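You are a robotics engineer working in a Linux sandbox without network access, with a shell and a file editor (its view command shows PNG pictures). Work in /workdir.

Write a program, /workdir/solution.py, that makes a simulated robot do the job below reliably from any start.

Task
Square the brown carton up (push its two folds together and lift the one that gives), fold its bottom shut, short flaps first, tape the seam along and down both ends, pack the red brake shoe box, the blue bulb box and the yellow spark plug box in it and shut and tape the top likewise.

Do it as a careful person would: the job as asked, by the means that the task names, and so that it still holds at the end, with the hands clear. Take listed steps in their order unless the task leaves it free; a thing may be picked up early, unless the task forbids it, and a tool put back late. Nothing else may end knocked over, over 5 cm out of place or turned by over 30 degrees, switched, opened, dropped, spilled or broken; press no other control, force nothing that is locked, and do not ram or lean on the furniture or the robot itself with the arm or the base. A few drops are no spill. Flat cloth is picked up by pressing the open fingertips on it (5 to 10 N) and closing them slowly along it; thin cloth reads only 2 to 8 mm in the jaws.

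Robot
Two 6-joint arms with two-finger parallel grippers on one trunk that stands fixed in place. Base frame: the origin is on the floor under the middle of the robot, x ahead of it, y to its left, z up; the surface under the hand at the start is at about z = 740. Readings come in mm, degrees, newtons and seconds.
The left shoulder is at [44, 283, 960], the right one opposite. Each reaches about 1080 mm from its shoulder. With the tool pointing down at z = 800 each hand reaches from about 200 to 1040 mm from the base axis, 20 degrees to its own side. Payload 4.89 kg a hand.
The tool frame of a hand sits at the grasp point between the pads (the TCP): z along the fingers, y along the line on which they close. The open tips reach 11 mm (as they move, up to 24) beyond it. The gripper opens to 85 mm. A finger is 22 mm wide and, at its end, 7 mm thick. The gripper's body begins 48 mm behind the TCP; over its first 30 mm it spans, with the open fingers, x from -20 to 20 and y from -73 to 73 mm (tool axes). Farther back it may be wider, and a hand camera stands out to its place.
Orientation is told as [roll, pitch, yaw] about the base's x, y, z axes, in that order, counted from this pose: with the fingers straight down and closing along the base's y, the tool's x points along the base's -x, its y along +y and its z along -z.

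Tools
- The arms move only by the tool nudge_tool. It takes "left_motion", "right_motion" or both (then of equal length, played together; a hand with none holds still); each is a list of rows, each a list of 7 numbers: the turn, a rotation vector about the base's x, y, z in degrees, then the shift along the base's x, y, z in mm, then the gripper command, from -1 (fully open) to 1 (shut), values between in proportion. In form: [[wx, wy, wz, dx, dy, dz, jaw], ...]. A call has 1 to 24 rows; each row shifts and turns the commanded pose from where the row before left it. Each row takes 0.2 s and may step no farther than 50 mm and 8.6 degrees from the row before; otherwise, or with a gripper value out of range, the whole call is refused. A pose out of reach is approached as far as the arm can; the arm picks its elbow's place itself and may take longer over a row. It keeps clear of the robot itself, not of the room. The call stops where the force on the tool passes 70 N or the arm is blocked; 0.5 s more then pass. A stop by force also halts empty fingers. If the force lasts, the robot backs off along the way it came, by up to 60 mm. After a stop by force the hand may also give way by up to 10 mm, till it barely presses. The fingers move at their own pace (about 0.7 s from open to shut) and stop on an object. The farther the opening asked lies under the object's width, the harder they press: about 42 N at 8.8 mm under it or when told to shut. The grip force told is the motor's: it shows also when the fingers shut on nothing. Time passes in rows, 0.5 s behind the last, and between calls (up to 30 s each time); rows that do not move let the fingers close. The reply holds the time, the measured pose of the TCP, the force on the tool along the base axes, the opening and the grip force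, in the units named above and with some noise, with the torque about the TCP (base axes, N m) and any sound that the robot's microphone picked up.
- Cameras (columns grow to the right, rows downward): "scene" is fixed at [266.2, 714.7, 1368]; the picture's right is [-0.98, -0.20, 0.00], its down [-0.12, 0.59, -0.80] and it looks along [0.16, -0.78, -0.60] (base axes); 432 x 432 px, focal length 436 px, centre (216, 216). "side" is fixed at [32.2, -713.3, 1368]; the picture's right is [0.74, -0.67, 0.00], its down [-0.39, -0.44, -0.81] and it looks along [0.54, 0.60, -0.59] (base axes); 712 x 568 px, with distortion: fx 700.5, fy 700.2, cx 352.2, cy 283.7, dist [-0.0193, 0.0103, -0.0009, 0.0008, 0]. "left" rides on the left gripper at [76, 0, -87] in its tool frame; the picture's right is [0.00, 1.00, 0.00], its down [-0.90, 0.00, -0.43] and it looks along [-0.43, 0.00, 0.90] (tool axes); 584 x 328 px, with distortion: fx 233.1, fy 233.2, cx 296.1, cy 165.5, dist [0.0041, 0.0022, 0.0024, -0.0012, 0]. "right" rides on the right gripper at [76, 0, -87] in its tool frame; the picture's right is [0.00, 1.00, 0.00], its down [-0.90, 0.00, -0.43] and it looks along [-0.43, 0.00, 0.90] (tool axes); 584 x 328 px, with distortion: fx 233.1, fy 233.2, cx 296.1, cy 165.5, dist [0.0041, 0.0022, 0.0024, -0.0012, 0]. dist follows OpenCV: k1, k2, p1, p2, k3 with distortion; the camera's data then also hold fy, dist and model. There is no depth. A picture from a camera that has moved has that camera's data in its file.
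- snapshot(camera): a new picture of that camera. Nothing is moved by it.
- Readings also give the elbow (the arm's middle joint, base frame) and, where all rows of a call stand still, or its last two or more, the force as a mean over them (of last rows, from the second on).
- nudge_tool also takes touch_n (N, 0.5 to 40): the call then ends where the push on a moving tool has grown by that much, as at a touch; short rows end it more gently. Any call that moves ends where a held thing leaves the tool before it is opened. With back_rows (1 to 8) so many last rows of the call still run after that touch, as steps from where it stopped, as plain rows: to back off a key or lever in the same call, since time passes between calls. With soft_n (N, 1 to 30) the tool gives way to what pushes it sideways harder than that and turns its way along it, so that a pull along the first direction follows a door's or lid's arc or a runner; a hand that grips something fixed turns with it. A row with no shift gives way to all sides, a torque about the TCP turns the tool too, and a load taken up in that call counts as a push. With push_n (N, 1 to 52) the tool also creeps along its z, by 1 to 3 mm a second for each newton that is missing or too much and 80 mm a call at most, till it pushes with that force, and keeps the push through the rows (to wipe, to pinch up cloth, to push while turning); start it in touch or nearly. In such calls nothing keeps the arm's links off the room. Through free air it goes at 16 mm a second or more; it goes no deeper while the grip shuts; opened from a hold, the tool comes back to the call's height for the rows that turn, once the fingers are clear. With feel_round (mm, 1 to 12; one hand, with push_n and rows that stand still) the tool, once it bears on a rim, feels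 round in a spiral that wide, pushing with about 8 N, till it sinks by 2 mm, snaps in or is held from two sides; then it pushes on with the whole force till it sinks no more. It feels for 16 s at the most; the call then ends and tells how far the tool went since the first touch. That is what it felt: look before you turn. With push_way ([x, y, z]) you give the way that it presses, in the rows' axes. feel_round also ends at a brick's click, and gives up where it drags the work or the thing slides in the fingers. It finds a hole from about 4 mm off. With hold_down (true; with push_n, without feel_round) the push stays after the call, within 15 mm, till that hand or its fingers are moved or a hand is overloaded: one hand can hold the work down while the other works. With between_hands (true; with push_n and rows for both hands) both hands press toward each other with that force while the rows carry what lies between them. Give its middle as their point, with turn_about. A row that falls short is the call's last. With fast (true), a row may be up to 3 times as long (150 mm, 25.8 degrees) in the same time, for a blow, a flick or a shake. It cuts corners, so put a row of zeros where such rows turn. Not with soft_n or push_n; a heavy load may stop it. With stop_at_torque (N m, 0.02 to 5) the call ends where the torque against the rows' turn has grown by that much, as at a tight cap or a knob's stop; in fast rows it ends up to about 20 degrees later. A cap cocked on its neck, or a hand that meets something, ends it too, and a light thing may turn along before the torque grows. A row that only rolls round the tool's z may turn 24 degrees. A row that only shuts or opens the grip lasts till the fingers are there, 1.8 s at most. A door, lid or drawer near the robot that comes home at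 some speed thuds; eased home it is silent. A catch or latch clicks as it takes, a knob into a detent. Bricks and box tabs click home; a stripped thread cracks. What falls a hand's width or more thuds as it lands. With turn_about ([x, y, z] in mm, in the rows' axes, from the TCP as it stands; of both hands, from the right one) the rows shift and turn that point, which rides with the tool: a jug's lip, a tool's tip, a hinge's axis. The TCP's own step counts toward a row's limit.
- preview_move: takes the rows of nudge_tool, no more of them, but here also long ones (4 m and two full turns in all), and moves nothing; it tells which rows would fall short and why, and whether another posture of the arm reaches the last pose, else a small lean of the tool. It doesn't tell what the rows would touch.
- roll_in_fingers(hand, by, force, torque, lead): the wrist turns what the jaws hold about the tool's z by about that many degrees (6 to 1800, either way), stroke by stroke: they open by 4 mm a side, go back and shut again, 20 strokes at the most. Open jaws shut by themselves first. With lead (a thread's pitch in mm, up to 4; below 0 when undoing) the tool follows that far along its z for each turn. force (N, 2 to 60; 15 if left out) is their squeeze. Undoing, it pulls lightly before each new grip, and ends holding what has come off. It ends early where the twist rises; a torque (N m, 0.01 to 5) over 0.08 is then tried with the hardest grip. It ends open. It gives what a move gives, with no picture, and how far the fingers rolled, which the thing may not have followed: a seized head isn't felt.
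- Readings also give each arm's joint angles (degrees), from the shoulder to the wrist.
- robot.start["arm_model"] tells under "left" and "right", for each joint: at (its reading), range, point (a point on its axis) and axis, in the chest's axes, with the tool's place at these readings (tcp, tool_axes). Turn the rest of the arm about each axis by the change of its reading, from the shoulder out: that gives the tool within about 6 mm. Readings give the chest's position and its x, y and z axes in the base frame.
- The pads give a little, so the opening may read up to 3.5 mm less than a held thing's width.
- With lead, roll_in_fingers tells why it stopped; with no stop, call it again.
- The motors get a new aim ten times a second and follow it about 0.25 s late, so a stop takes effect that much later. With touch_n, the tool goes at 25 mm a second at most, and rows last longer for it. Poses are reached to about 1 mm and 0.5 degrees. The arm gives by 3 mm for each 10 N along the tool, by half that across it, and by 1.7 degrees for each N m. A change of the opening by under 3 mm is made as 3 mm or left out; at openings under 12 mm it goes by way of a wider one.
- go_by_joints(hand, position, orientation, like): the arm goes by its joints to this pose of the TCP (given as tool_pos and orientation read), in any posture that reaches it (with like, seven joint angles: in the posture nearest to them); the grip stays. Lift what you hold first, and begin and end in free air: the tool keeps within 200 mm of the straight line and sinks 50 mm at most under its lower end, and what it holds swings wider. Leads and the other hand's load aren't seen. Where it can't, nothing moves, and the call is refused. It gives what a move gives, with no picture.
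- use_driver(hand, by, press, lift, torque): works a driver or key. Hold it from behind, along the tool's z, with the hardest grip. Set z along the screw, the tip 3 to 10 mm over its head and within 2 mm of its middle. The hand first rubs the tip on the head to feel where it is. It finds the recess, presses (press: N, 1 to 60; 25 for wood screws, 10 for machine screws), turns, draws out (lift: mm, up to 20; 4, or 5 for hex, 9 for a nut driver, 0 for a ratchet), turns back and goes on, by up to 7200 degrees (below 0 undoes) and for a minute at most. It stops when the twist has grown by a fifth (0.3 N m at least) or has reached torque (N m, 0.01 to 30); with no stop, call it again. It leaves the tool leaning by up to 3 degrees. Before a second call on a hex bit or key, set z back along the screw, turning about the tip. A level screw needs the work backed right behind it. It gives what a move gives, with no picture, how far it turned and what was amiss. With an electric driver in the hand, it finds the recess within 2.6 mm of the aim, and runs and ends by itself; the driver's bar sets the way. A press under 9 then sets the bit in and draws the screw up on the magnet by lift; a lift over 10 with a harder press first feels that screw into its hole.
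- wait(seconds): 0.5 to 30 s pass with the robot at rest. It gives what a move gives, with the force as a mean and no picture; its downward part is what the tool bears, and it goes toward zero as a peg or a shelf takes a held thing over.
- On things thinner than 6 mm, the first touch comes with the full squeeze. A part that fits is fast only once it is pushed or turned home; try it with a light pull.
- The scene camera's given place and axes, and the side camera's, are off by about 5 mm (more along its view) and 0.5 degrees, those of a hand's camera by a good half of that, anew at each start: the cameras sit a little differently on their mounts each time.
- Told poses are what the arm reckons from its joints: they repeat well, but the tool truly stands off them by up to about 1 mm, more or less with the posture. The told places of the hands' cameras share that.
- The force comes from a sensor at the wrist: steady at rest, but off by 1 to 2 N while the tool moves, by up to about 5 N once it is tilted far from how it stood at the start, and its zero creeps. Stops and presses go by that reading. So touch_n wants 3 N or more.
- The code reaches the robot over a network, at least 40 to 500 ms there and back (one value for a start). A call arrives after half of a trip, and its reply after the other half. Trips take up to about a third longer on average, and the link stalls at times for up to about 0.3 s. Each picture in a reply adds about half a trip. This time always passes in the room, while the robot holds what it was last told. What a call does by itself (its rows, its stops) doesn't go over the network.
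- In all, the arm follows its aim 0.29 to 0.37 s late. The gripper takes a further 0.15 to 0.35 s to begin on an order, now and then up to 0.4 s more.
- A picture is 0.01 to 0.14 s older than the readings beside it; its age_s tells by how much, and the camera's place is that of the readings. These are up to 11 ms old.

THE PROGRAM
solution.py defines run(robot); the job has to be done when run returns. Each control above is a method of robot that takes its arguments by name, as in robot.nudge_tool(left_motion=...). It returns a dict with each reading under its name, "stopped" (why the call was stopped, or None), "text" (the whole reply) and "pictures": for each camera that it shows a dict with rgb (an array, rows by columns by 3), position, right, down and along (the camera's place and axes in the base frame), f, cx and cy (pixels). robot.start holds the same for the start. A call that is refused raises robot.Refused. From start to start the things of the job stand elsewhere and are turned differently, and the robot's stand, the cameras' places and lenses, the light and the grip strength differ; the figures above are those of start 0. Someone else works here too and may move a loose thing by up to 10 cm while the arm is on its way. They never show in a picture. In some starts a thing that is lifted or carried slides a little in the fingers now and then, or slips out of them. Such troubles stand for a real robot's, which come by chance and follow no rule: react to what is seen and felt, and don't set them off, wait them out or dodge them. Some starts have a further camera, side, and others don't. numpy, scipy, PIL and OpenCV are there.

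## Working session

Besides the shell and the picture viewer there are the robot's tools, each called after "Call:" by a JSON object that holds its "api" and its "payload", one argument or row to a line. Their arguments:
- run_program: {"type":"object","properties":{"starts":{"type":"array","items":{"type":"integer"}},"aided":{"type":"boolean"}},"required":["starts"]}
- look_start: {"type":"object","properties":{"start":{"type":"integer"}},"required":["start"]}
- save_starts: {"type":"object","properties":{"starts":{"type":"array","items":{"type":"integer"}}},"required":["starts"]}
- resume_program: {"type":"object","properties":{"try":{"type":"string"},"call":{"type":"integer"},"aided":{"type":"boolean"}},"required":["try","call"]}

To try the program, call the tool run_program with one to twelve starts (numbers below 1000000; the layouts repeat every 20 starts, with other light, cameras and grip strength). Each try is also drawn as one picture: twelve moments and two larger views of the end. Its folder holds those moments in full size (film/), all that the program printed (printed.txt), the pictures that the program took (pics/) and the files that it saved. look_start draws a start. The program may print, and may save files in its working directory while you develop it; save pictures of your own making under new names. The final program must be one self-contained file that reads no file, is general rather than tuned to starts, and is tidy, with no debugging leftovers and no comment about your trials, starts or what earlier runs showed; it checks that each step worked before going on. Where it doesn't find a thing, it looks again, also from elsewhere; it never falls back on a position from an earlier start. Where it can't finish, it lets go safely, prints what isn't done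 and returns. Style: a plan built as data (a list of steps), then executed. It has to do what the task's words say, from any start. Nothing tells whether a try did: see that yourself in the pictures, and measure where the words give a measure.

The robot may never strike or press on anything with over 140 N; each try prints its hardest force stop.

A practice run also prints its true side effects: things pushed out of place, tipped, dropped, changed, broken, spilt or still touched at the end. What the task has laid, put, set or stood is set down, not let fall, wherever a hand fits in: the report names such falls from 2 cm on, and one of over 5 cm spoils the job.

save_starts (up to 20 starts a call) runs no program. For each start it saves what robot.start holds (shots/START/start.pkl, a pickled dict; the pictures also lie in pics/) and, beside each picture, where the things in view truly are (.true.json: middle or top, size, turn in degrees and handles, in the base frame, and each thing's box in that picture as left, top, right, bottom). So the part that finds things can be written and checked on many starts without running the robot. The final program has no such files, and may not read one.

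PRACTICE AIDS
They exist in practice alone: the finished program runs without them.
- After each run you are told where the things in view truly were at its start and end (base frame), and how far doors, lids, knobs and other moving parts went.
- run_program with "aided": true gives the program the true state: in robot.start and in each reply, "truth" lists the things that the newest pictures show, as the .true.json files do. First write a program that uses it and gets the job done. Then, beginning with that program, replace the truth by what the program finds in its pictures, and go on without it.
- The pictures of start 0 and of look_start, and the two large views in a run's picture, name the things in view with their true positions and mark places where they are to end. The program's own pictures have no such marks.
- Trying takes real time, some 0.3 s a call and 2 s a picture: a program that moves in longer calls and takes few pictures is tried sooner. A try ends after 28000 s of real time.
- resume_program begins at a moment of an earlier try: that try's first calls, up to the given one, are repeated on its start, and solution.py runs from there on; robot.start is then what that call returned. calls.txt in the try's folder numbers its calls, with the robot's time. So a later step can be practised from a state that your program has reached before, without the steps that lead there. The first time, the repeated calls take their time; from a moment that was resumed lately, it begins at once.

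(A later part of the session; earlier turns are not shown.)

```bash
cd /workdir; cat dev/core.py dev/motion.py; sed -n 304,328p dev/job.py
```

```text
"""Squares a flat carton up, shuts and tapes its bottom, packs three boxes in it, and shuts and tapes its top.

The things are found with the hand cameras. PLAN, at the end, lists the steps. Units are mm, degrees and newtons.
"""
import itertools

import cv2
import numpy as np
from scipy import ndimage, optimize, stats
from scipy.spatial.transform import Rotation

X, Y, Z = np.eye(3)
HANDS = ('left', 'right')
OTHER = {'left': 'right', 'right': 'left'}
TABLE = 740.0


# ---------------------------------------------------------------- geometry

def vec(*v):
    return np.array(v, float)


def unit(v):
    v = np.asarray(v, float)
    return v / np.linalg.norm(v, axis=-1, keepdims=True)


def sind(a):
    return np.sin(np.radians(a))


def cosd(a):
    return np.cos(np.radians(a))


def wrap(a, mid=0.0, period=360.0):
    return (a - mid + period / 2) % period - period / 2 + mid


def heading(a):
    return vec(cosd(a), sind(a), 0)


def cross(a, b):
    return a[..., [1, 2, 0]] * b[..., [2, 0, 1]] - a[..., [2, 0, 1]] * b[..., [1, 2, 0]]


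def rot(axis, degrees):
    x, y, z = unit(axis)
    K = np.array([[0, -z, y], [z, 0, -x], [-y, x, 0]])
    return np.eye(3) + sind(degrees) * K + (1 - cosd(degrees)) * K @ K


def pose(p=(0, 0, 0), R=np.eye(3)):
    T = np.eye(4)
    T[:3, :3], T[:3, 3] = R, p
    return T


def flat_pose(x, y, yaw, z=TABLE):
    """A level pose, or an array of them."""
    T = np.tile(np.eye(4), np.shape(yaw) + (1, 1))
    T[..., 0, 0] = T[..., 1, 1] = cosd(yaw)
    T[..., 1, 0], T[..., 0, 1] = sind(yaw), -sind(yaw)
    T[..., 0, 3], T[..., 1, 3], T[..., 2, 3] = x, y, z
    return T


def aim(p, z, x):
    """The pose at p with its z along z and its x as near as can be to x."""
    z = unit(z)
    x = unit(x - z * (x @ z))
    return pose(p, np.column_stack([x, cross(z, x), z]))


def shifted(T, d):
    return pose(T[:3, 3] + d, T[:3, :3])


def place(T, points):
    """Points given in the frame T (or in each of an array of frames), in the outer frame."""
    points = np.asarray(points, float)
    return points @ np.swapaxes(T[..., :3, :3], -1, -2) + (T[..., None, :3, 3] if T.ndim > 2 else T[:3, 3])


def inv(T):
    return np.linalg.inv(T)


def turn_between(A, B):
    return Rotation.from_matrix(B[:3, :3] @ A[:3, :3].T).as_rotvec(degrees=True)


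def blend(A, B, t):
    R = Rotation.from_rotvec(turn_between(A, B) * t, degrees=True).as_matrix()
    return pose(A[:3, 3] + (B[:3, 3] - A[:3, 3]) * t, R @ A[:3, :3])


def apart(A, B):
    """Distance in mm and angle in degrees between two poses."""
    return np.linalg.norm(A[:3, 3] - B[:3, 3]), np.linalg.norm(turn_between(A, B))


def yaw_of(T):
    return np.degrees(np.arctan2(T[..., 1, 0], T[..., 0, 0]))


def slide(A, B, t):
    """The level pose a fraction t of the way from A to B, which may be arrays of poses."""
    x, y = np.moveaxis((A + t * (B - A))[..., :2, 3], -1, 0)
    return flat_pose(x, y, yaw_of(A) + t * wrap(yaw_of(B) - yaw_of(A)))


# ---------------------------------------------------------------- the arms

SHOULDER = vec(60, -420, 960)
UPPER_ARM, FOREARM, SIDE_STEP, WRIST, HAND = 425.0, 392.0, 134.0, 100.0, 242.0
JOINT_RANGE = np.array([[-160, 160], [-88, 105], [14, 161], [-60, 266], [16, 150], [-170, 170]], float)
MIRROR = np.diag([1.0, -1.0, 1.0, 1.0])


def joints_for(hand, T):
    """Joint angles (elbow up) for an array of tool poses; nan where out of reach."""
    T = MIRROR @ T @ MIRROR if hand == 'left' else np.asarray(T)
    x, z = T[..., :3, 0], T[..., :3, 2]
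    w = T[..., :3, 3] - HAND * z - SHOULDER
    with np.errstate(invalid='ignore', divide='ignore'):
        q1 = np.arctan2(w[..., 1], w[..., 0]) - np.arcsin(SIDE_STEP / np.hypot(w[..., 0], w[..., 1]))
        out = np.stack([np.cos(q1), np.sin(q1), 0 * q1], -1)
        side = cross(Z, out)
        q5 = np.arccos((z * side).sum(-1))
        d = unit(cross(z, side))
        far, high = ((w - WRIST * d) * out).sum(-1), (w - WRIST * d)[..., 2]
        q3 = np.arccos((far ** 2 + high ** 2 - UPPER_ARM ** 2 - FOREARM ** 2) / (2 * UPPER_ARM * FOREARM))
        q2 = np.arctan2(far, high) - np.arctan2(FOREARM * np.sin(q3), UPPER_ARM + FOREARM * np.cos(q3))
        q4 = q2 + q3 + np.arctan2(d[..., 2], (d * out).sum(-1))
        q6 = np.arctan2((cross(x, d) * z).sum(-1), -(d * x).sum(-1))
    return wrap(np.degrees(np.stack([q1, q2, q3, q4, q5, q6], -1)), JOINT_RANGE.mean(1))


def skeleton(hand, q):
    """The tool poses and the link spheres (centres, radii) for an array of joint angles."""
    q1, q2, q3, q4, q5, q6 = np.radians(q).T[:, :, None]
    out = np.cos(q1) * X + np.sin(q1) * Y
    side = cross(Z, out)
    elbow = SHOULDER + UPPER_ARM * (np.sin(q2) * out + np.cos(q2) * Z)
    wrist = elbow + FOREARM * (np.sin(q2 + q3) * out + np.cos(q2 + q3) * Z)
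    d = np.cos(q2 + q3 - q4) * out - np.sin(q2 + q3 - q4) * Z
    z = np.cos(q5) * side + np.sin(q5) * cross(side, d)
    x = -np.cos(q6) * d - np.sin(q6) * cross(z, d)
    knee = wrist + SIDE_STEP * side
    hub = knee + WRIST * d
    T = np.tile(np.eye(4), (len(q), 1, 1))
    T[:, :3] = np.stack([x, cross(z, x), z, hub + HAND * z], -1)
    foot = SHOULDER + 0 * out
    links = [(foot - 100 * Z, foot + 20 * Z, 66, 2), (foot + 138 * side, elbow + 138 * side, 62, 7),
             (elbow + 175 * side + (foot - elbow) / 28, elbow, 72, 1),
             (elbow + 70 * side, elbow + 20 * side, 60, 2), (elbow + 7 * side, wrist + 7 * side, 46, 8),
             (wrist - 8 * side, knee, 43, 4), (knee - 18 * d, hub, 43, 3), (hub - 16 * z, hub + 135 * z, 43, 5)]
    centres = np.stack([a + (b - a) * t for a, b, _, n in links for t in np.linspace(0, 1, n)], 1)
    radii = np.concatenate([[r] * n for _, _, r, n in links])
    if hand == 'left':
        return MIRROR @ T @ MIRROR, centres * vec(1, -1, 1), radii
    return T, centres, radii


def tip_length(width):
    """How far the fingertips reach beyond the TCP at an opening."""
    return np.sqrt(56.8 ** 2 - (width / 2 - 5.44) ** 2) - 32.2


def hand_spheres(width):
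    """Rows of x, y, z, radius in the tool frame: palm, camera, cable box, knuckles and fingers."""
    tip = tip_length(width)
    side = [(24, -82, 22), (45 + width / 9, -74, 20), (width / 2 + 17, tip - 52, 18),
            (width / 2 + 5, tip - 28, 11), (width / 2 + 4, tip - 9, 9)]
    return np.array([(0, 0, -68, 22), (86, 0, -98, 20), (54, 0, -114, 15), (-42, 0, -101, 25)]
                    + [(0, s * y, z, r) for y, z, r in side for s in (-1, 1)], float)


class Block:
    """A box-shaped obstacle: the pose of its middle and its half sizes."""

    def __init__(self, T, half):
        self.T, self.half = T, np.asarray(half, float)

    def distance(self, points):
        d = np.abs((points - self.T[:3, 3]) @ self.T[:3, :3]) - self.half
        return np.linalg.norm(np.maximum(d, 0), axis=-1) + np.minimum(d.max(-1), 0)


TRUNK = {'plate': Block(pose((25, 0, 700)), (140, 572, 97)),
         'mast': Block(pose((-87, 0, 1150)), (32, 32, 360)),
         'head': Block(pose((-40, 0, 1520)), (60, 125, 60))}


def arm_spheres(hand, q, extra):
    """Link spheres followed by the spheres `extra`, which ride on the tool."""
    T, centres, radii = skeleton(hand, q)
    return np.concatenate([centres, place(T, extra[:, :3])], 1), np.concatenate([radii, extra[:, 3]])


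def gap(a, b):
    """The least gap between two sets of spheres, for each moment."""
    squares = (a[0] ** 2).sum(-1)[:, :, None] + (b[0] ** 2).sum(-1)[:, None] - 2 * a[0] @ b[0].transpose(0, 2, 1)
    return (np.sqrt(np.abs(squares)) - a[1][:, None] - b[1]).min((1, 2))


def clearances(hand, q, extra, blocks):
    """For each row of joint angles, the room in mm to each block, to the arm itself and to the joints' stops."""
    centres, radii = arm_spheres(hand, q, extra)
    room = {name: (b.distance(centres[:, 3:]) - radii[3:]).min(1) for name, b in {**TRUNK, **blocks}.items()}

    def part(first, last=None):
        return centres[:, first:last], radii[first:last]

    room['itself'] = np.minimum(gap(part(0, 8), part(20)), gap(part(10, 20), part(30))) + 12
    room['upper arm'] = gap(part(0, 8), part(30, 46)) - 22
    room['joints'] = 8 * np.minimum(q - JOINT_RANGE[:, 0], JOINT_RANGE[:, 1] - q).min(1)
    room['reach'] = (UPPER_ARM + FOREARM) * (cosd(JOINT_RANGE[2, 0] / 2) - cosd(q[:, 2] / 2))
    return {name: np.nan_to_num(r, nan=-999.0) for name, r in room.items()}


def least_room(tasks, blocks):
    """`tasks` gives for one hand or both an array of poses [choice, moment] and the spheres that ride on the
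    tool. Returns the least clearance of each choice; the joints have to get from each moment to the next."""
    rooms, bodies = [], []
    for hand, (poses, extra) in tasks.items():
        q = np.unwrap(joints_for(hand, poses), period=360, axis=-2).reshape(-1, 6)
        rooms += clearances(hand, q, extra, blocks).values()
        bodies.append(arm_spheres(hand, q, extra))
    if len(bodies) == 2:
        rooms.append(np.nan_to_num(gap(*bodies), nan=-999.0))
    return np.min(rooms, 0).reshape(poses.shape[:-2]).min(-1)


# ---------------------------------------------------------------- moving

class Trouble(Exception):
    """A step did not work out."""


JOINT_SWEEP = vec(1.6, 1.6, 1.2, 0.8, 0.8, 0.5)
DOWN = np.diag([-1.0, 1.0, -1.0])
SHUT, WIDE, FINGER = 0.0, 85.0, 22.0
NO_LOAD = np.zeros((0, 4))
REST = {'left': pose((400, 330, 1150), DOWN), 'right': pose((400, -520, 1150), DOWN)}


class Arms:
    """The two arms: their commanded poses, their readings, and moves that keep clear of the known things."""

    def __init__(self, robot):
        self.robot, self.read = robot, dict(robot.start)
        self.aim = {h: self.pose(h) for h in HANDS}
        self.jaw = {h: SHUT if self.read[h + '_finger_force'] > 10 else min(self.width(h), WIDE) for h in HANDS}
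        self.load = {h: NO_LOAD for h in HANDS}
        self.blocks = {'table': Block(pose((700, 0, TABLE - 100)), (540, 1200, 100))}
        self.random = np.random.default_rng(0)
        self.sounds, self.holding_down = '', set()

    def note(self, reply):
        self.read.update(reply)
        self.sounds += str(reply.get('heard') or '')

    def pose(self, hand):
        R = Rotation.from_euler('xyz', self.read[hand + '_orientation'], degrees=True).as_matrix()
        return pose(self.read[hand + '_tool_pos'], R @ DOWN)

    def force(self, hand):
        return np.array(self.read[hand + '_wrist_force'], float)

    def width(self, hand):
        return self.read[hand + '_grip_width']

    def wait(self, seconds=0.5):
        self.note(self.robot.wait(seconds=seconds))

    def run(self, paths, step=45.0, turn=8.0, **options):
        """Play the hands' lists of poses together. False if the robot stopped early."""
        paths = {h: [p] if np.ndim(p) == 2 else list(p) for h, p in paths.items()}
        at, moments = {h: self.aim[h] for h in paths}, []
        self.holding_down -= set(paths)
        for goals in zip(*paths.values()):
            goals = dict(zip(paths, goals))
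            n = int(max(np.ceil(np.max(np.divide(apart(at[h], goals[h]), (step, turn))) - 1e-6) for h in paths))
            n = max(n, 1)
            moments += [{h: blend(at[h], goals[h], (i + 1) / n) for h in paths} for i in range(n)]
            at = goals
        while moments:
            rows = {h: [] for h in paths}
            for moment in moments[:24]:
                for h, T in moment.items():
                    row = [*turn_between(self.aim[h], T), *(T - self.aim[h])[:3, 3], 1 - 2 * self.jaw[h] / WIDE]
                    rows[h].append([float(x) for x in row])
                    self.aim[h] = T
            self.note(self.robot.nudge_tool(**{h + '_motion': r for h, r in rows.items()}, **options))
            if 'out of reach' in self.read['text']:
                self.read['stopped'] = self.read['stopped'] or 'a pose was out of reach'
            stopped = self.read['stopped']
            if not stopped:
                moments = moments[24:]
                continue
            self.aim = {h: self.pose(h) for h in HANDS}
            if 'held thing' not in stopped or any(len(self.load[h]) for h in paths):
                return False
            # Empty fingers have merely parted from what they were pushing: go on from here.
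            done = np.argmin([sum(sum(apart(self.aim[h], m[h])) for h in paths) for m in moments[:24]])
            return self.run({h: [m[h] for m in moments[done:]] for h in paths}, step, turn, **options)
        return True

    def move(self, paths, **options):
        if not self.run(paths, **options):
            raise Trouble('a move was stopped: ' + self.read['stopped'])

    def shift(self, hand, d, **options):
        self.move({hand: shifted(self.aim[hand], d)}, **options)

    def touch(self, hand, goal, newtons=4.0, step=4.0):
        """Go toward a pose till something is felt. Returns the distance that was left to go."""
        self.run({hand: goal}, step=step, touch_n=newtons)
        return apart(self.aim[hand], goal)[0]

    def hold_down(self, hand, newtons):
        """Press straight down, and keep pressing till the hand is moved again."""
        self.move({hand: [self.aim[hand]] * 8}, push_n=newtons, push_way=[0, 0, -1], hold_down=True)
        self.aim[hand] = self.pose(hand)
        self.holding_down.add(hand)

    def grip(self, hand, width):
        self.jaw[hand] = width
        self.move({hand: self.aim[hand]})

    def spheres(self, hand):
        return np.vstack([hand_spheres(min(max(self.jaw[hand], self.width(hand)), WIDE)), self.load[hand]])

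    def between_arms(self, hand, q):
        """The gap between one arm at these joint angles and the other where it is."""
        other = OTHER[hand]
        still = arm_spheres(other, joints_for(other, self.aim[other][None]), self.spheres(other))
        return np.nan_to_num(gap(arm_spheres(hand, q, self.spheres(hand)), still), nan=999.0)

    def room(self, hand, q):
        return np.array([*clearances(hand, q, self.spheres(hand), self.blocks).values(), self.between_arms(hand, q)])

    def easiest(self, hand, choices):
        """The index of the list of poses with room enough whose first is the least way off."""
        choices = np.array(choices)
        room = least_room({hand: (choices, self.spheres(hand))}, self.blocks)
        if OTHER[hand] in self.holding_down:
            room = np.minimum(room, self.between_arms(hand, joints_for(hand, choices[:, 0])) - 12)
        way = np.abs(joints_for(hand, choices[:, 0]) - joints_for(hand, self.aim[hand][None])) @ JOINT_SWEEP
        if room.max() < 0:
            raise Trouble('the %s hand cannot get there' % hand)
        return int(np.nanargmax(10 * np.minimum(room, 40) - way))

    def lift(self, hand, height):
        """Lift a hand till all of it is above a height, or as far as its arm has room."""
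        spheres = self.spheres(hand)
        lacking = height - (place(self.aim[hand], spheres[:, :3])[:, 2] - spheres[:, 3]).min()
        poses = np.array([shifted(self.aim[hand], up * Z) for up in np.linspace(0, max(lacking, 0), 20)])
        q = joints_for(hand, poses)
        room = np.array([*clearances(hand, q, spheres, {'shelf': self.blocks['shelf']}).values(),
                         self.between_arms(hand, q)])
        free = np.cumprod((room >= np.minimum(room[:, :1] - 2, 10)).all(0)).sum()
        self.touch(hand, poses[free - 1], 20, 5)

    def go(self, goals):
        """Take the hands to their poses one after the other; an arm that is in the way goes to rest first."""
        def free(hand):
            return self.between_arms(hand, joints_for(hand, goals[hand][None]))[0]

        for hand in sorted(goals, key=free, reverse=True):
            if free(hand) < 12 and OTHER[hand] not in self.holding_down:
                self.travel(OTHER[hand], REST[OTHER[hand]])
            self.travel(hand, goals[hand])

    def travel(self, hand, goal):
        """Take a hand to a pose along a way that keeps clear of everything known."""
        ends = joints_for(hand, np.array([self.aim[hand], goal]))
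        if not (np.abs(ends[1] - JOINT_RANGE.mean(1)) <= np.ptp(JOINT_RANGE, axis=1) / 2).all():
            raise Trouble('a pose is out of reach of the %s hand' % hand)
        at_ends = self.room(hand, ends) - 4

        def line(a, b, fine):
            return np.linspace(a, b, int(np.abs((b - a) * JOINT_SWEEP).max() / fine) + 2)

        def free(a, b):
            q = line(a, b, 3.0)
            away = np.abs(q[:, None] - ends).max(-1).T
            need = np.minimum(margin, (at_ends[:, :, None] + margin / 38 * away).min(1))
            return (self.room(hand, q) >= need).all()

        for margin in (30, 14, 6):
            way = self.find_way(hand, ends, free)
            if way:
                break
        else:
            raise Trouble('no free way for the %s hand' % hand)
        for a, b in zip(way, way[1:]):
            self.move({hand: self.thin(skeleton(hand, line(a, b, 1.0))[0]) + [goal] * 2 * (b is way[-1])})
        # Rows are steps from a commanded pose, so what the arm stands off in free air is taken out here.
        if np.max(np.divide(apart(self.pose(hand), goal), (1.0, 0.4))) > 1:
            self.aim[hand] = self.pose(hand)
            self.move({hand: [goal] * 2})

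    def find_way(self, hand, ends, free):
        """Corners of a free way in joint space: straight, over the top, or by two growing trees."""
        start, goal = ends
        lifted = [joints_for(hand, np.array([shifted(T, up * Z) for T in skeleton(hand, ends)[0]]))
                  for up in (70, 150, 250)]
        ways = [[start, goal]] + [[start, *q[part], goal] for q in lifted if not np.isnan(q).any()
                                  for part in ([0], [1], [0, 1])]
        for way in ways:
            if all(free(a, b) for a, b in zip(way, way[1:])):
                return way
        trees = [[[start]], [[goal]]]
        for i in range(900):
            grown, other = trees[i % 2], trees[1 - i % 2]
            target = start + (goal - start) * self.random.random() + self.random.normal(0, 20 + i / 40, 6)
            branch = min(grown, key=lambda b: np.linalg.norm(b[-1] - target))
            tip = branch[-1] + (target - branch[-1]) * min(1, 25 / np.linalg.norm(target - branch[-1]))
            if not free(branch[-1], tip):
                continue
            grown.append(branch + [tip])
            nearest = min(other, key=lambda b: np.linalg.norm(b[-1] - tip))
            if free(nearest[-1], tip):
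                way = (grown[-1] + nearest[::-1])[::-1 if i % 2 else 1]
                short = [0]
                while short[-1] < len(way) - 1:
                    k = short[-1]
                    short.append(next(j for j in range(len(way) - 1, k, -1) if j == k + 1 or free(way[k], way[j])))
                return [way[k] for k in short]
        return None

    @staticmethod
    def thin(poses):
        """As few of these closely spaced poses as one row each allows."""
        kept = [poses[0]]
        for T, following in zip(poses[1:], poses[2:]):
            distance, angle = apart(kept[-1], following)
            if distance > 44 or angle > 7.9:
                kept.append(T)
        return kept[1:] + [poses[-1]]
        return apart(self.carton.place, self.closing)[0] > 25 and not self.well_placed()

    def meet_carton(self, hovers):
        """Take hands to their poses over the carton, and check that it still stands at its place."""
        self.close_in(self.carton, hovers)
        if self.displaced():
            raise Trouble('the carton has been moved')

    def stand(self, end):
        """Turn the carton, a quarter at a time, till it stands at its place with this end up."""
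        carton = self.carton

        def best_tilt(start, goal, roll, quarter):
            tilts = np.arange(-45, 46, 15) - quarter / 2
            rooms = [carrying_room(start, goal[None], roll, quarter, t, carton.folds, self.clutter())[0] for t in tilts]
            return max(zip(np.minimum(rooms, ENOUGH) - np.abs(tilts + quarter / 2) / 10, tilts))

        for _ in range(6):
            to_go = wrap(ROLL_WITH_END_UP[end] - carton.roll)
            if not to_go and self.well_placed():
                return
            plans = []
            for quarters in ([[-90, -90], [90, 90]] if abs(to_go) > 90 else [[to_go]]):
                for rolls in (quarters, quarters + [0], [0] + quarters, [0] + quarters + [0]):
                    for between in (self.turning, self.closing):
```

```bash
cd /workdir; cat dev/t_hold.py; cat dev/dry.py; grep -n "TROUBLE\|carry" runs/067_start84/log.txt | head -60; grep -n -B14 -A3 "TROUBLE" runs/067_start79/log.txt | head -60
```

```text
import glob,json,sys
exec(open('dev/ld.py').read())
np.set_printoptions(precision=1,suppress=True,linewidth=200)
def data(pat):
  for d in sorted(sum([glob.glob(p) for p in pat],[])):
    for f in sorted(glob.glob(d+'/c*r.json')):
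        j=json.load(open(f)); r=j['read']
        if not 18<r['right_grip_width']<23: continue
        t=[t for t in j['truth'] or [] if t['name']=='red tape gun']
        if not t: continue
        t=t[0]; tool=pose(r['right_tool_pos'],Rotation.from_euler('xyz',r['right_orientation'],degrees=True).as_matrix()@DOWN)
        Q=place(inv(tool),[t['centre'],t['handles'][0]]); g=GUN_HOLD
        model=lambda p:pose(g[:3,3]+(p[1],0,p[2]),rot(Y,p[0])@g[:3,:3])
        x=optimize.least_squares(lambda p:(place(inv(model(p)),[(93.3,17.2,0),(0,0,0)])-Q).ravel(),[0,0,0]).x
        yield f[5:-5],P(f[:-5]),tool,model(x),x
if __name__=='__main__':
    E=[]
    for f,p,tool,true,x in data(sys.argv[1:]):
        h=seen_hold(p,tool)
        if h is None: print(f,"g%.0f"%(30-x[0]),x[1:],"NONE <<<"); continue
        e=(place(true@inv(h),ROLLER)-ROLLER)[[0,2]]; E.append(e)
        print(f,'g%.0f'%(30-x[0]),x[1:],e,'<<<' if abs(e[0])>9 or abs(e[1])>6 else '')
    print(np.mean(E,0),np.std(E,0))
# kinematic dry run of the whole plan on the recorded layouts (no physics, no pictures)
import os,sys,time,pickle,warnings,traceback; warnings.simplefilter('ignore'); exec(open('/tmp/base.py').read())
W=pickle.load(open('dev/worlds.pkl','rb')); LAY=pickle.load(open('dev/layouts.pkl','rb'))
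NAME={'red':'red brake shoe box','blue':'blue bulb box','yellow':'yellow spark plug box'}
xy=lambda T:(round(T[0,3]),round(T[1,3]),round(float(yaw_of(T))))
class R:
    class Refused(Exception): pass
    start={h+k:v for h in HANDS for k,v in (('_tool_pos',REST[h][:3,3]),('_orientation',[0,0,0]),('_finger_force',0),('_grip_width',85))}
class Dry(Job):
    def __init__(s,n,seed=0,moves=()):
        super().__init__(R); s.n=n; s.low={}; s.rows=0; s.rng=np.random.default_rng(seed); s.moves=dict(moves); s.target=None; s.carries=0
    def survey(s):
        w=W[s.n]; g=Ground.__new__(Ground); g.__dict__.update(w['ground']); g.table=Block(*g.table)
        s.blocks.update({'ground':g,'leaflet':Block(w['L']@LEAFLET_FOOT@pose((10,0,149)),(10,210,149)),'shelf':Block(pose((g.back-100,0,1475)),(200,1000,100))})
        s.carton.place=w['C']; s.gun.place=flat_pose(*xy(w['G']))
        for k,b in s.boxes.items(): u=LAY[s.n][NAME[k]]; b.place=flat_pose(*u['centre'][:2],u['yaw'])
        s.gun.spot([])
        for t in (s.carton,s.gun,*s.boxes.values()): s.blocks[t.name]=t
        for h in HANDS: s.aim[h]=survey_views(h)[-1]
    def pose(s,h): return s.aim[h] if hasattr(s,'aim') else REST[h]
    def width(s,h): return getattr(s,'w',{}).get(h,85) if not hasattr(s,'jaw') else max(s.jaw[h],s.target.width if s.target is not None and s.target.hand==h and s.jaw[h]<s.target.width else 0)
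    def force(s,h): return vec(20,20,0)*0+s.f
    f=np.zeros(3)
    def wait(s,*a): pass
    def look(s,h): return []
    def squeeze(s,hands,goals,axis): s.move(by_hand(hands,goals)); return [20,20]
    def hold_down(s,h,n): s.holding_down.add(h)
    def check_hold(s,t): pass
    def holds(s,t): return True
    def take(s,t): s.target=t; super().take(t)
    def carry(s,*a):
        s.carries+=1; s.cl=getattr(s,'cl',[])+[(s.step,int(a[1]),int(a[2]),round(carrying_room(s.carton.place,a[0][None],s.carton.roll,a[1],a[2],s.carton.folds,s.clutter())[0]))]; s.f=vec(20,20,0)*np.sign(a[0][:3,0]); super().carry(*a); s.f=np.zeros(3); s.carton.place=s.carton.place@flat_pose(*s.rng.normal(0,(2,2,1)),z=0)
    def hold_flaps(s,rim,hold,angles):
        super().hold_flaps(rim,hold,angles)
        if len(angles)>1: s.carton.place=s.carton.place@flat_pose(1,-3,3,z=0)
    def close_in(s,thing,*a):
        key=(s.step,thing.name)
        if key in s.moves: thing.jump=s.moves.pop(key)
        super().close_in(thing,*a)
    def touch(s,hand,goal,n=4,step=4):
        left={4:24,3.5:12}.get(n,0); d=apart(s.aim[hand],goal)[0]; s.move({hand:blend(s.aim[hand],goal,max(0,1-left/max(d,1e-6)))}); return left
    def roll(s,*a):
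        for p in super().roll(*a): s.sounds+='rip'*2; yield p
    def run(s,paths,step=45,turn=8,**o):
        s.sounds+='rip'; s.holding_down-=set(paths)
        paths={h:[p] if np.ndim(p)==2 else list(p) for h,p in paths.items()}; P={h:[] for h in HANDS}
        for goals in zip(*paths.values()):
            goals={**s.aim,**dict(zip(paths,goals))}; n=int(max(np.max(np.divide(apart(s.aim[h],goals[h]),(25,6))) for h in HANDS))+1
            s.rows+=int(max(np.max(np.divide(apart(s.aim[h],goals[h]),(step,turn)))-1e-6 for h in HANDS))+1
            for h in HANDS: P[h]+=[blend(s.aim[h],goals[h],(i+1)/n) for i in range(n)]
            s.aim=goals
        bodies=[]
        for h in HANDS:
            q=joints_for(h,np.array(P[h])); bodies.append(arm_spheres(h,q,s.spheres(h)))
            if h not in paths: continue
            B={k:v for k,v in s.blocks.items() if k in('leaflet','shelf') or (k=='ground' or k=='tape gun') and not(s.target is not None and s.target.hand==h) or s.travelling}
            for k,v in clearances(h,q,s.spheres(h),B).items(): s.lowest(h[0]+'.'+k+('%d'%(1+np.minimum(q-JOINT_RANGE[:,0],JOINT_RANGE[:,1]-q).min(0).argmin()) if k=='joints' else '')+'*'*s.travelling,v.min())
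            if np.isnan(q).any(): s.read['stopped']='reach'; return False
        s.lowest('arms',gap(*bodies).min()); return True
    travelling=False
    def travel(s,*a):
        s.travelling=True
        try: super().travel(*a)
        finally: s.travelling=False
    def lowest(s,k,v): s.low[k]=min(s.low.get(k,1e9),v)
def spot(t,pictures,within=140,shapes=None):
    if shapes: t.reshape(*shapes[0])
    if getattr(t,'jump',None) is not None: t.place=shifted(t.place,t.jump[:2]@np.eye(3)[:2])@pose(R=rot(Z,t.jump[2])); t.jump=None
    return True
Thing.spot=Box.spot=spot;  Carton.tape_seen=lambda *a:[1]; Carton.align_seam=lambda *a:None
def dry(n,seed=0,moves=(),limit=6):
    j=Dry(n,seed,moves); t0=time.time(); o=[]
    for k,(name,step,*a) in enumerate(PLAN[:int(os.environ.get('LAST',99))]):
        j.step=k; j.low={}; j.target=None
        try: (j.survey if k==0 else lambda:step(j,*a))()
        except Trouble as e: o.append('%d: FAIL %s @%s'%(k,e,[f.name for f in traceback.extract_tb(sys.exc_info()[2])][2:5])); break
        finally:
            low={a:round(v) for a,v in j.low.items() if v<limit}
            if low: o.append('%d:%s'%(k,str(low).replace("'",'').replace(' ','')))
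    print(n,xy(j.turning) if j.turning is not None else '',xy(j.closing) if j.closing is not None else '','c%d r%d %.0fs'%(j.carries,j.rows,time.time()-t0),' '.join(o),str(getattr(j,'cl','')).replace(' ',''),flush=True)
if __name__=='__main__':
    for n in map(int,sys.argv[1:]): dry(n)
32:[48 121s] carry (476, -260, -90) -90 -> (483, -269, -90) -90.0 30.0 room [18.9]
36:[62 164s] carry (488, -271, -90) -180.0 -> (414, -264, -125) 0.0 -30.0 room [35.8]
124:[197 426s] carry (408, -260, -122) -180.0 -> (483, -269, -90) 0 -30.0 room [42.9]
128:[210 454s] carry (480, -270, -92) -180.0 -> (483, -269, -90) 0 0.0 room [95.2]
132:[223 481s] carry (481, -270, -88) -180.0 -> (483, -269, -90) 0 0.0 room [89.8]
136:[236 507s] carry (481, -270, -88) -180.0 -> (483, -269, -90) 0 0.0 room [89.9]
140:[249 532s] carry (481, -271, -88) -180.0 -> (483, -269, -90) 0 0.0 room [90.5]
144:[262 557s] carry (482, -271, -88) -180.0 -> (483, -269, -90) 0 0.0 room [90.5]
148:[275 582s] TROUBLE stand (1,) the carton does not stand at its place
152:[279 592s] carry (481, -270, -87) -180.0 -> (483, -269, -90) 0 0.0 room [89.2]
156:[293 618s] carry (481, -272, -89) -180.0 -> (483, -269, -90) 0 0.0 room [93.0]
160:[306 643s] carry (486, -270, -90) -180.0 -> (483, -269, -90) -90 45.0 room [20.9]
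162:[310 654s] TROUBLE stand (1,) a pose is out of reach of the right hand
166:[314 668s] carry (483, -270, -86) -180.0 -> (483, -269, -90) 0 0.0 room [87.1]
171:[332 700s] carry (485, -270, -91) -180.0 -> (483, -269, -90) -90 45.0 room [21.7]
175:[345 727s] carry (483, -269, -89) 90.0 -> (414, -264, -125) -90.0 45.0 room [12.5]
194:[395 834s] TROUBLE pack ('blue',) injected
206:[415 873s] TROUBLE pack ('yellow',) injected
216:[433 907s] TROUBLE pack ('yellow',) the left hand cannot get there
220:[437 913s] TROUBLE pack ('yellow',) the left hand cannot get there
224:[441 917s] TROUBLE pack ('yellow',) the left hand cannot get there
47-[88 210s] == 4 fold the long bottom flaps wall 437 {'nudge_tool': 250, 'snapshot': 84, 'wait': 24}
48-[92 220s]   fit carton (90,-180,[88,88,0,0,0,0,0,0]) (462, -245, -127) q0.94 n21601 err [nan, nan] 0.2
49-[101 241s]   fit carton (90,-180,[88,88,53,53,0,0,0,0]) (463, -245, -127) q0.93 n20137 err [-0.4, -1.2] -0.2
50-[101 241s]   fit carton (90,-180,[88,88,0,53,0,0,0,0]) (462, -245, -127) q0.76 n17495 err [-0.7, -1.8] -0.2
51-[101 241s]   fit carton (90,-180,[88,88,53,0,0,0,0,0]) (462, -244, -127) q0.77 n17509 err [-1.2, -0.4] -0.2
52-[102 241s] s4 [393.0, -192.0, 876.0] -127.0 90  bw90 lw90 rw90 bbf52 lbf90 rbf90 fbf52 btf0 ltf0 ftf0
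53-[102 241s] == 5 tape the bottom wall 505 {'nudge_tool': 291, 'snapshot': 95, 'wait': 36}
54-[105 246s]   fit carton (90,-180,[88,88,53,53,0,0,0,0]) (463, -241, 54) q0.93 n17695 err [0.1, 3.0] 1.2
55-[105 246s]   fit carton (90,-180,[90,90,90,90,0,0,0,0]) (461, -243, -126) q0.96 n15379 err [-1.5, 0.3] 0.8
56-[112 260s] held [0.6, -0.7, -1.9]
57-[115 264s]   fit carton (90,-180,[90,90,90,90,0,0,0,0]) (459, -240, -122) q0.88 n28645 err [nan, nan] -0.0
58-[120 273s]   fit tape gun (0,) (392, -622, 6) q0.85 n6130 err [-1.0, -0.8] 0.4
59-[122 277s]   touch right 0.0 [-0.8, -0.4, 0.9] 
60-[124 283s]    OFF {'right': [0.0, 0.0]} {'right': [-37.0, 12.0, 0.0, 118.0, 126.0, 94.0, -43.0]} stopped in row 9 (left hand): the held thing left the tool; the commanded pose is now the measured one
61:[124 283s] TROUBLE tape (0,) a move was stopped: stopped in row 9 (left hand): the held thing left the tool; the commanded pose is now the measured one
62-[125 283s] t124 [386.0, -191.0, 876.0] -122.0 90  bw92 lw88 rw88 bbf90 lbf90 rbf90 fbf90 btf2 rtf0 ftf0
63-[129 298s]   touch right 0.0 [0.0, -0.3, -4.5] 
64-[132 301s] gun in hand [0.0, 0.0, 0.0] g0 30 N 38.5 true [0.8, -1.7, 1.7] w 21.9
--
116-[205 427s]     roller [152.6, -1.0, -6.7] F [0.2, -0.9, -4.9] M [-0.03, -0.3, -0.11] w 21.9 L [-0.9, -1.3, 24.4] None
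117-[206 428s]     roller [152.6, -1.0, -6.7] F [0.2, -0.8, -5.1] M [-0.07, -0.29, -0.09] w 21.9 L [-0.7, -1.5, 24.1] None
118-[207 430s]     roller [135.4, 0.1, -7.1] F [0.8, -1.4, -5.0] M [-0.01, -0.28, -0.22] w 21.9 L [-0.0, -0.4, 24.0] rip
119-[207 430s]   touch right 23.0 [-1.6, -0.1, -5.0] stopped in row 8 (right hand): the force on the tool changed
120-[208 431s]     roller [135.5, -0.7, -6.2] F [1.0, -1.3, -5.2] M [-0.02, -0.25, -0.23] w 21.9 L [-0.9, -1.2, 24.2] None
121-[209 432s]     roller [134.6, -0.8, -8.6] F [6.8, -0.6, -4.7] M [-0.1, -0.78, -0.26] w 21.9 L [-1.3, -1.5, 23.8] None
122-[210 434s]     roller [134.4, -0.9, -25.2] F [6.8, -1.3, -4.1] M [-0.02, -0.87, -0.24] w 21.9 L [-1.6, -1.6, 24.1] rip
123-[211 435s]     roller [134.6, -1.1, -41.8] F [6.2, -1.4, -4.0] M [-0.03, -0.88, -0.16] w 21.9 L [-1.6, -0.8, 23.5] rip
124-[212 437s]     roller [134.6, -1.0, -58.4] F [6.1, -1.1, -4.4] M [-0.02, -0.86, -0.2] w 21.9 L [-1.6, -1.5, 24.1] None
125-[212 437s] rolled [134.0, -1.0, -25.0] [135.0, -1.0, -58.0] 3
126-[213 441s] heard snap
127-[214 441s] gun in hand [-5.8, -6.5, -0.7] g0 30 N 38.7 true [-5.7, -5.2, -0.6] w 21.9
128-[218 447s] gun in hand [-5.8, -6.5, -0.7] g0 30 N 39.1 true [-5.7, -5.5, 0.4] w 21.9
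129-[219 453s]    OFF {'right': [0.0, 0.0]} {'right': [-58.0, 13.0, 0.0, 147.0, 172.0, 67.0, -63.0]} stopped in row 24 (right hand): the held thing left the tool; the commanded pose is now the measured one
130:[219 453s] TROUBLE tape (0,) a move was stopped: stopped in row 24 (right hand): the held thing left the tool; the commanded pose is now the measured one
131-[220 453s] t219 [376.0, -195.0, 876.0] -116.0 90  bw92 lw88 rw88 bbf90 lbf90 rbf90 fbf90 btf2 ltf0 ftf0
132-[223 463s]   touch right 0.0 [-0.8, -0.1, 0.0] 
133-[224 464s]   touch left 0.0 [0.1, 0.9, -0.3] 
```

```bash
cd /workdir; grep -E "^(122|123|124|126|127) " runs/067_start79/text.txt | cut -c1-900; grep -h "held thing" runs/06*/log.txt | grep -o "([a-z]* hand): the held" | sort | uniq -c; grep "held thing" runs/06*/text.txt runs/05*/text.txt | grep -o "^runs/[0-9a-z_]*/text.txt:[0-9]*\|([a-z]* hand): the held" | paste - - | head -70; sed -n 190,226p runs/067_start84/log.txt | cut -c1-200
```

```text
122 t: 277.1 | left_tool_pos: [414.0, -301.1, 947.6] | left_orientation: [0.2, -46.1, -74.2] | left_wrist_force: [1.1, 1.0, 24.4] | left_still pressing with: 24 | left_wrist_torque: [-0.16, -0.04, -0.17] | left_grip_width: 68.9 | left_finger_force: 6.6 | left_joint angles: [48.8, 36.0, 0.0, 95.0, 174.3, 72.2, -18.2] | left_elbow: [219.1, 227.0, 1303.9] | right_tool_pos: [448.4, -617.0, 773.4] | right_orientation: [0.0, -29.9, 6.4] | right_wrist_force: [-0.8, -0.4, 0.9] | right_wrist_torque: [0.04, 0.0, 0.04] | right_grip_width: 44.9 | right_finger_force: 0.2 | right_joint angles: [-61.1, 23.3, 0.0, 149.6, 185.2, 62.6, -64.5] | right_elbow: [147.1, -563.9, 1350.0] | right joints allow a turn about the tool's z of: [240.0, -110.0] | chest position: [-0.3, 0.2, 959.9] | chest axes: [[1.0, 0.0, 0.0003], [0.0, 1.0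, -0.0003], [-0.0003, 0.0003, 1.0]]
123 t: 278.8 | left_tool_pos: [414.0, -301.1, 947.6] | left_orientation: [0.2, -46.1, -74.2] | left_wrist_force: [1.1, 1.2, 24.2] | left_mean force: [1.03, 0.83, 24.24] | left_still pressing with: 24 | left_wrist_torque: [-0.17, -0.07, -0.17] | left_grip_width: 68.9 | left_finger_force: 6.5 | left_joint angles: [48.8, 36.0, 0.0, 95.0, 174.3, 72.2, -18.2] | left_elbow: [219.1, 227.0, 1303.9] | right_tool_pos: [447.9, -617.0, 773.7] | right_orientation: [-0.2, -30.1, 6.5] | right_wrist_force: [0.2, -1.8, 3.9] | right_mean force: [-0.49, -1.01, 2.31] | right_wrist_torque: [-0.14, -0.21, 0.15] | right_grip_width: 21.9 | right_finger_force: 39.3 | right_joint angles: [-61.3, 23.3, 0.0, 149.8, 185.6, 62.5, -64.7] | right_elbow: [147.1, -563.9, 1350.0] | right joints allow a turn about the tool's z of: [240.0, -110.0] | chest position: [-0.3, 0.2, 959.9] | chest axes: [[1.0, 0.0, 0.0004], [0.0,
124 t: 283.0 | left_tool_pos: [413.3, -301.8, 946.9] | left_orientation: [0.0, -46.1, -74.3] | left_wrist_force: [-1.0, 0.2, 21.7] | left_still pressing with: 24 | left_wrist_torque: [-0.27, 0.2, -0.07] | left_grip_width: 69.5 | left_finger_force: 5.4 | left_joint angles: [48.8, 36.0, 0.0, 95.0, 174.2, 71.9, -18.3] | left_elbow: [219.1, 227.0, 1303.9] | right_tool_pos: [503.4, -610.8, 876.7] | right_orientation: [-0.1, 6.0, 6.3] | right_wrist_force: [-0.5, 0.2, -4.0] | right_wrist_torque: [-0.15, 0.13, -0.02] | right_grip_width: 21.9 | right_finger_force: 38.5 | right_joint angles: [-37.2, 11.7, 0.0, 118.2, 125.6, 94.2, -43.4] | right_elbow: [133.1, -467.0, 1376.1] | right joints allow a turn about the tool's z of: [210.0, -130.0] | chest position: [-0.2, 0.1, 959.9] | chest axes: [[1.0, 0.0, 0.0003], [0.0, 1.0, -0.0001], [-0.0003, 0.0001, 1.0]] | stopped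 in row 9 (left hand): the held t
126 t: 284.5 | left_tool_pos: [413.7, -301.8, 947.3] | left_orientation: [0.0, -46.2, -74.3] | left_wrist_force: [-1.5, 0.1, 23.3] | left_mean force: [-1.46, 0.11, 23.42] | left_still pressing with: 24 | left_wrist_torque: [-0.29, 0.17, -0.02] | left_grip_width: 68.3 | left_finger_force: 6.4 | left_joint angles: [48.8, 36.0, 0.0, 95.0, 174.3, 71.9, -18.3] | left_elbow: [219.1, 227.0, 1303.9] | right_tool_pos: [503.3, -610.8, 876.8] | right_orientation: [-0.1, 6.0, 6.3] | right_wrist_force: [-0.4, 0.3, -4.1] | right_mean force: [-0.5, 0.22, -3.98] | right_wrist_torque: [-0.16, 0.15, -0.02] | right_grip_width: 21.9 | right_finger_force: 38.4 | right_joint angles: [-37.2, 11.7, 0.0, 118.2, 125.6, 94.2, -43.4] | right_elbow: [133.1, -467.0, 1376.1] | chest position: [-0.3, 0.1, 959.9] | chest axes: [[1.0, 0.0, 0.0003], [0.0, 1.0, -0.0001], [-0.0003, 0.0001, 1.0]]
127 t: 290.2 | left_tool_pos: [413.6, -301.7, 947.2] | left_orientation: [0.0, -46.3, -74.3] | left_wrist_force: [-0.6, -1.1, 24.8] | left_still pressing with: 24 | left_wrist_torque: [-0.3, 0.18, -0.02] | left_grip_width: 68.0 | left_finger_force: 5.8 | left_joint angles: [48.8, 36.1, 0.0, 95.1, 174.5, 71.9, -18.2] | left_elbow: [219.9, 227.0, 1303.8] | right_tool_pos: [503.1, -611.4, 997.2] | right_orientation: [-0.1, 6.0, 6.3] | right_wrist_force: [-0.4, -0.6, -4.5] | right_wrist_torque: [-0.03, 0.15, -0.03] | right_grip_width: 21.9 | right_finger_force: 38.7 | right_joint angles: [-37.3, 2.8, 0.0, 108.0, 106.5, 94.2, -43.4] | right_elbow: [81.0, -427.1, 1384.1] | right joints allow a turn about the tool's z of: [210.0, -130.0] | chest position: [-0.3, 0.1, 959.9] | chest axes: [[1.0, 0.0, 0.0003], [0.0, 1.0, -0.0001], [-0.0003, 0.0001, 1.0]]
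     12 (left hand): the held
      4 (right hand): the held
runs/063_start55/text.txt:40	(right hand): the held
runs/063_start55/text.txt:43	(right hand): the held
runs/063_start55/text.txt:62	(left hand): the held
runs/063_start55/text.txt:75	(right hand): the held
runs/063_start55/text.txt:105	(right hand): the held
runs/063_start55/text.txt:194	(left hand): the held
runs/063_start55/text.txt:217	(right hand): the held
runs/063_start55/text.txt:230	(left hand): the held
runs/063_start55/text.txt:245	(left hand): the held
runs/063_start55/text.txt:259	(right hand): the held
runs/063_start55/text.txt:261	(right hand): the held
runs/063_start55/text.txt:326	(left hand): the held
runs/063_start55/text.txt:343	(left hand): the held
runs/063_start55/text.txt:364	(left hand): the held
runs/063_start55/text.txt:475	(left hand): the held
runs/063_start55/text.txt:504	(left hand): the held
runs/063_start56/text.txt:55	(right hand): the held
runs/063_start56/text.txt:86	(right hand): the held
runs/063_start56/text.txt:137	(left hand): the held
runs/063_start56/text.txt:165	(left hand): the held
runs/063_start56/text.txt:188	(left hand): the held
runs/063_start56/text.txt:203	(right hand): the held
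runs/063_start56/text.txt:217	(right hand): the held
runs/063_start56/text.txt:375	(left hand): the held
runs/063_start56/text.txt:405	(left hand): the held
runs/063_start58/text.txt:29	(left hand): the held
runs/063_start58/text.txt:53	(left hand): the held
runs/063_start58/text.txt:66	(left hand): the held
runs/063_start58/text.txt:95	(right hand): the held
runs/063_start58/text.txt:148	(left hand): the held
runs/063_start58/text.txt:175	(left hand): the held
runs/063_start58/text.txt:198	(right hand): the held
runs/063_start58/text.txt:214	(right hand): the held
runs/063_start58/text.txt:227	(left hand): the held
runs/063_start58/text.txt:385	(left hand): the held
runs/063_start58/text.txt:412	(left hand): the held
runs/063_start59/text.txt:32	(right hand): the held
runs/063_start61/text.txt:61	(left hand): the held
runs/063_start61/text.txt:74	(left hand): the held
runs/063_start61/text.txt:103	(right hand): the held
runs/063_start61/text.txt:160	(left hand): the held
runs/063_start61/text.txt:190	(left hand): the held
runs/063_start61/text.txt:213	(right hand): the held
runs/063_start61/text.txt:226	(left hand): the held
runs/063_start61/text.txt:256	(left hand): the held
runs/063_start61/text.txt:411	(left hand): the held
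runs/063_start61/text.txt:441	(left hand): the held
runs/063_start66/text.txt:55	(left hand): the held
runs/063_start66/text.txt:85	(right hand): the held
runs/063_start66/text.txt:138	(left hand): the held
runs/063_start66/text.txt:168	(left hand): the held
runs/063_start66/text.txt:192	(right hand): the held
runs/063_start66/text.txt:206	(left hand): the held
runs/063_start66/text.txt:220	(left hand): the held
runs/063_start66/text.txt:411	(left hand): the held
runs/063_start66/text.txt:441	(left hand): the held
runs/063_start72/text.txt:33	(right hand): the held
runs/063_start72/text.txt:53	(left hand): the held
runs/063_start72/text.txt:66	(right hand): the held
runs/063_start72/text.txt:96	(right hand): the held
runs/063_start72/text.txt:145	(left hand): the held
runs/063_start72/text.txt:174	(left hand): the held
runs/063_start72/text.txt:197	(right hand): the held
runs/063_start72/text.txt:213	(right hand): the held
runs/063_start72/text.txt:227	(left hand): the held
runs/063_start72/text.txt:335	(right hand): the held
runs/063_start72/text.txt:386	(left hand): the held
runs/063_start72/text.txt:415	(left hand): the held
runs/063_start82/text.txt:55	(left hand): the held
runs/063_start82/text.txt:68	(right hand): the held
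[383 805s] == 8 pack the blue bulb box wall 1579 {'nudge_tool': 1142, 'snapshot': 221, 'wait': 67}
[385 811s]   fit blue box (18.0,False) (406, 112, 131) q0.87 n2922 err [-0.6, -3.1] 0.2
[387 816s]   touch left 0.0 [0.2, -1.4, 0.8] 
[391 822s] box in hand w 45.2 ('true', [-2.1, 0.1, -1.1], 0)
[395 834s] TROUBLE pack ('blue',) injected
[396 834s] t395 [487.0, -312.0, 793.0] -126.0 90  bw92 lw88 rw88 bbf90 rbf90 fbf90 btf0 ltf0 rtf0 ftf0
[398 837s]   touch left 0.0 [-0.2, -0.6, -0.2] 
[400 846s]   touch right 0.0 [-0.2, -3.5, 0.0] 
[402 848s]   fit blue box (7.0,False) (447, -216, 23) q0.85 n1537 err [6.2, 20.2] 0.6
[402 848s]   fit blue box (7.0,True) (446, -216, 22) q0.86 n1552 err [4.6, 19.7] 0.2
[403 848s] s8 [487.0, -312.0, 793.0] -126.0 90  bw92 lw88 rw88 bbf90 lbf90 rbf90 fbf90 btf0 ltf0 rtf0 ftf0
[403 848s] == 9 pack the yellow spark plug box wall 1649 {'nudge_tool': 1202, 'snapshot': 230, 'wait': 68}
[406 855s]   fit yellow box (18.0,False) (343, 59, 127) q0.82 n2193 err [0.1, 0.8] -0.8
[408 860s]   touch left 0.0 [-0.5, -0.4, 0.6] 
[412 866s] box in hand w 28.0 ('true', [-0.2, 0.5, -0.4], 0)
[415 873s] heard thud
[415 873s] TROUBLE pack ('yellow',) injected
[416 873s] t415 [487.0, -312.0, 793.0] -126.0 90  bw92 lw88 rw88 bbf90 lbf90 rbf90 fbf90 btf0 ltf0 rtf0 ftf0
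[418 876s]   touch left 0.0 [-0.3, -0.6, 0.5] 
[419 877s]   touch right 0.0 [-0.2, -2.7, 0.2] 
[422 882s]   fit yellow box (7.0,False) (446, -152, 78) q0.28 n647 err [17.8, 27.3] 6.4
[422 882s]   fit yellow box (7.0,True) (447, -152, 77) q0.29 n638 err [18.5, 26.8] 4.7
[433 907s]   fit yellow box (18.0,False) (626, -756, 14) q0.38 n232 err [197.7, -577.0] -58.0
[433 907s]   fit yellow box (18.0,True) (625, -754, 16) q0.35 n230 err [197.3, -575.2] -56.0
[433 907s]   fit yellow box (0,False) (622, -795, 7) q0.48 n235 err [194.4, -615.9] -65.5
[433 907s]   fit yellow box (0,True) (622, -788, 5) q0.41 n229 err [193.5, -609.4] -66.9
[433 907s] TROUBLE pack ('yellow',) the left hand cannot get there
[434 907s] t433 [487.0, -312.0, 793.0] -126.0 90  bw92 rw88 bbf90 lbf90 rbf90 fbf90 btf0 ltf0 rtf0 ftf0
[436 911s]   touch left 0.0 [-0.8, -0.5, -0.2] 
[437 913s]   touch right 0.0 [0.2, -2.3, 0.5] 
[437 913s] TROUBLE pack ('yellow',) the left hand cannot get there
[438 913s] t437 [487.0, -312.0, 793.0] -126.0 90  bw92 rw88 bbf90 lbf90 rbf90 fbf90 btf0 ltf0 rtf0 ftf0
[440 916s]   touch left 0.0 [-0.4, -0.3, -0.4] 
[441 917s]   touch right 0.0 [0.3, -2.5, 0.6] 
[441 917s] TROUBLE pack ('yellow',) the left hand cannot get there
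[442 917s] t441 [487.0, -312.0, 793.0] -126.0 90  bw92 rw88 bbf90 lbf90 rbf90 fbf90 btf0 ltf0 rtf0 ftf0
[442 917s] Traceback (most recent call last):
```

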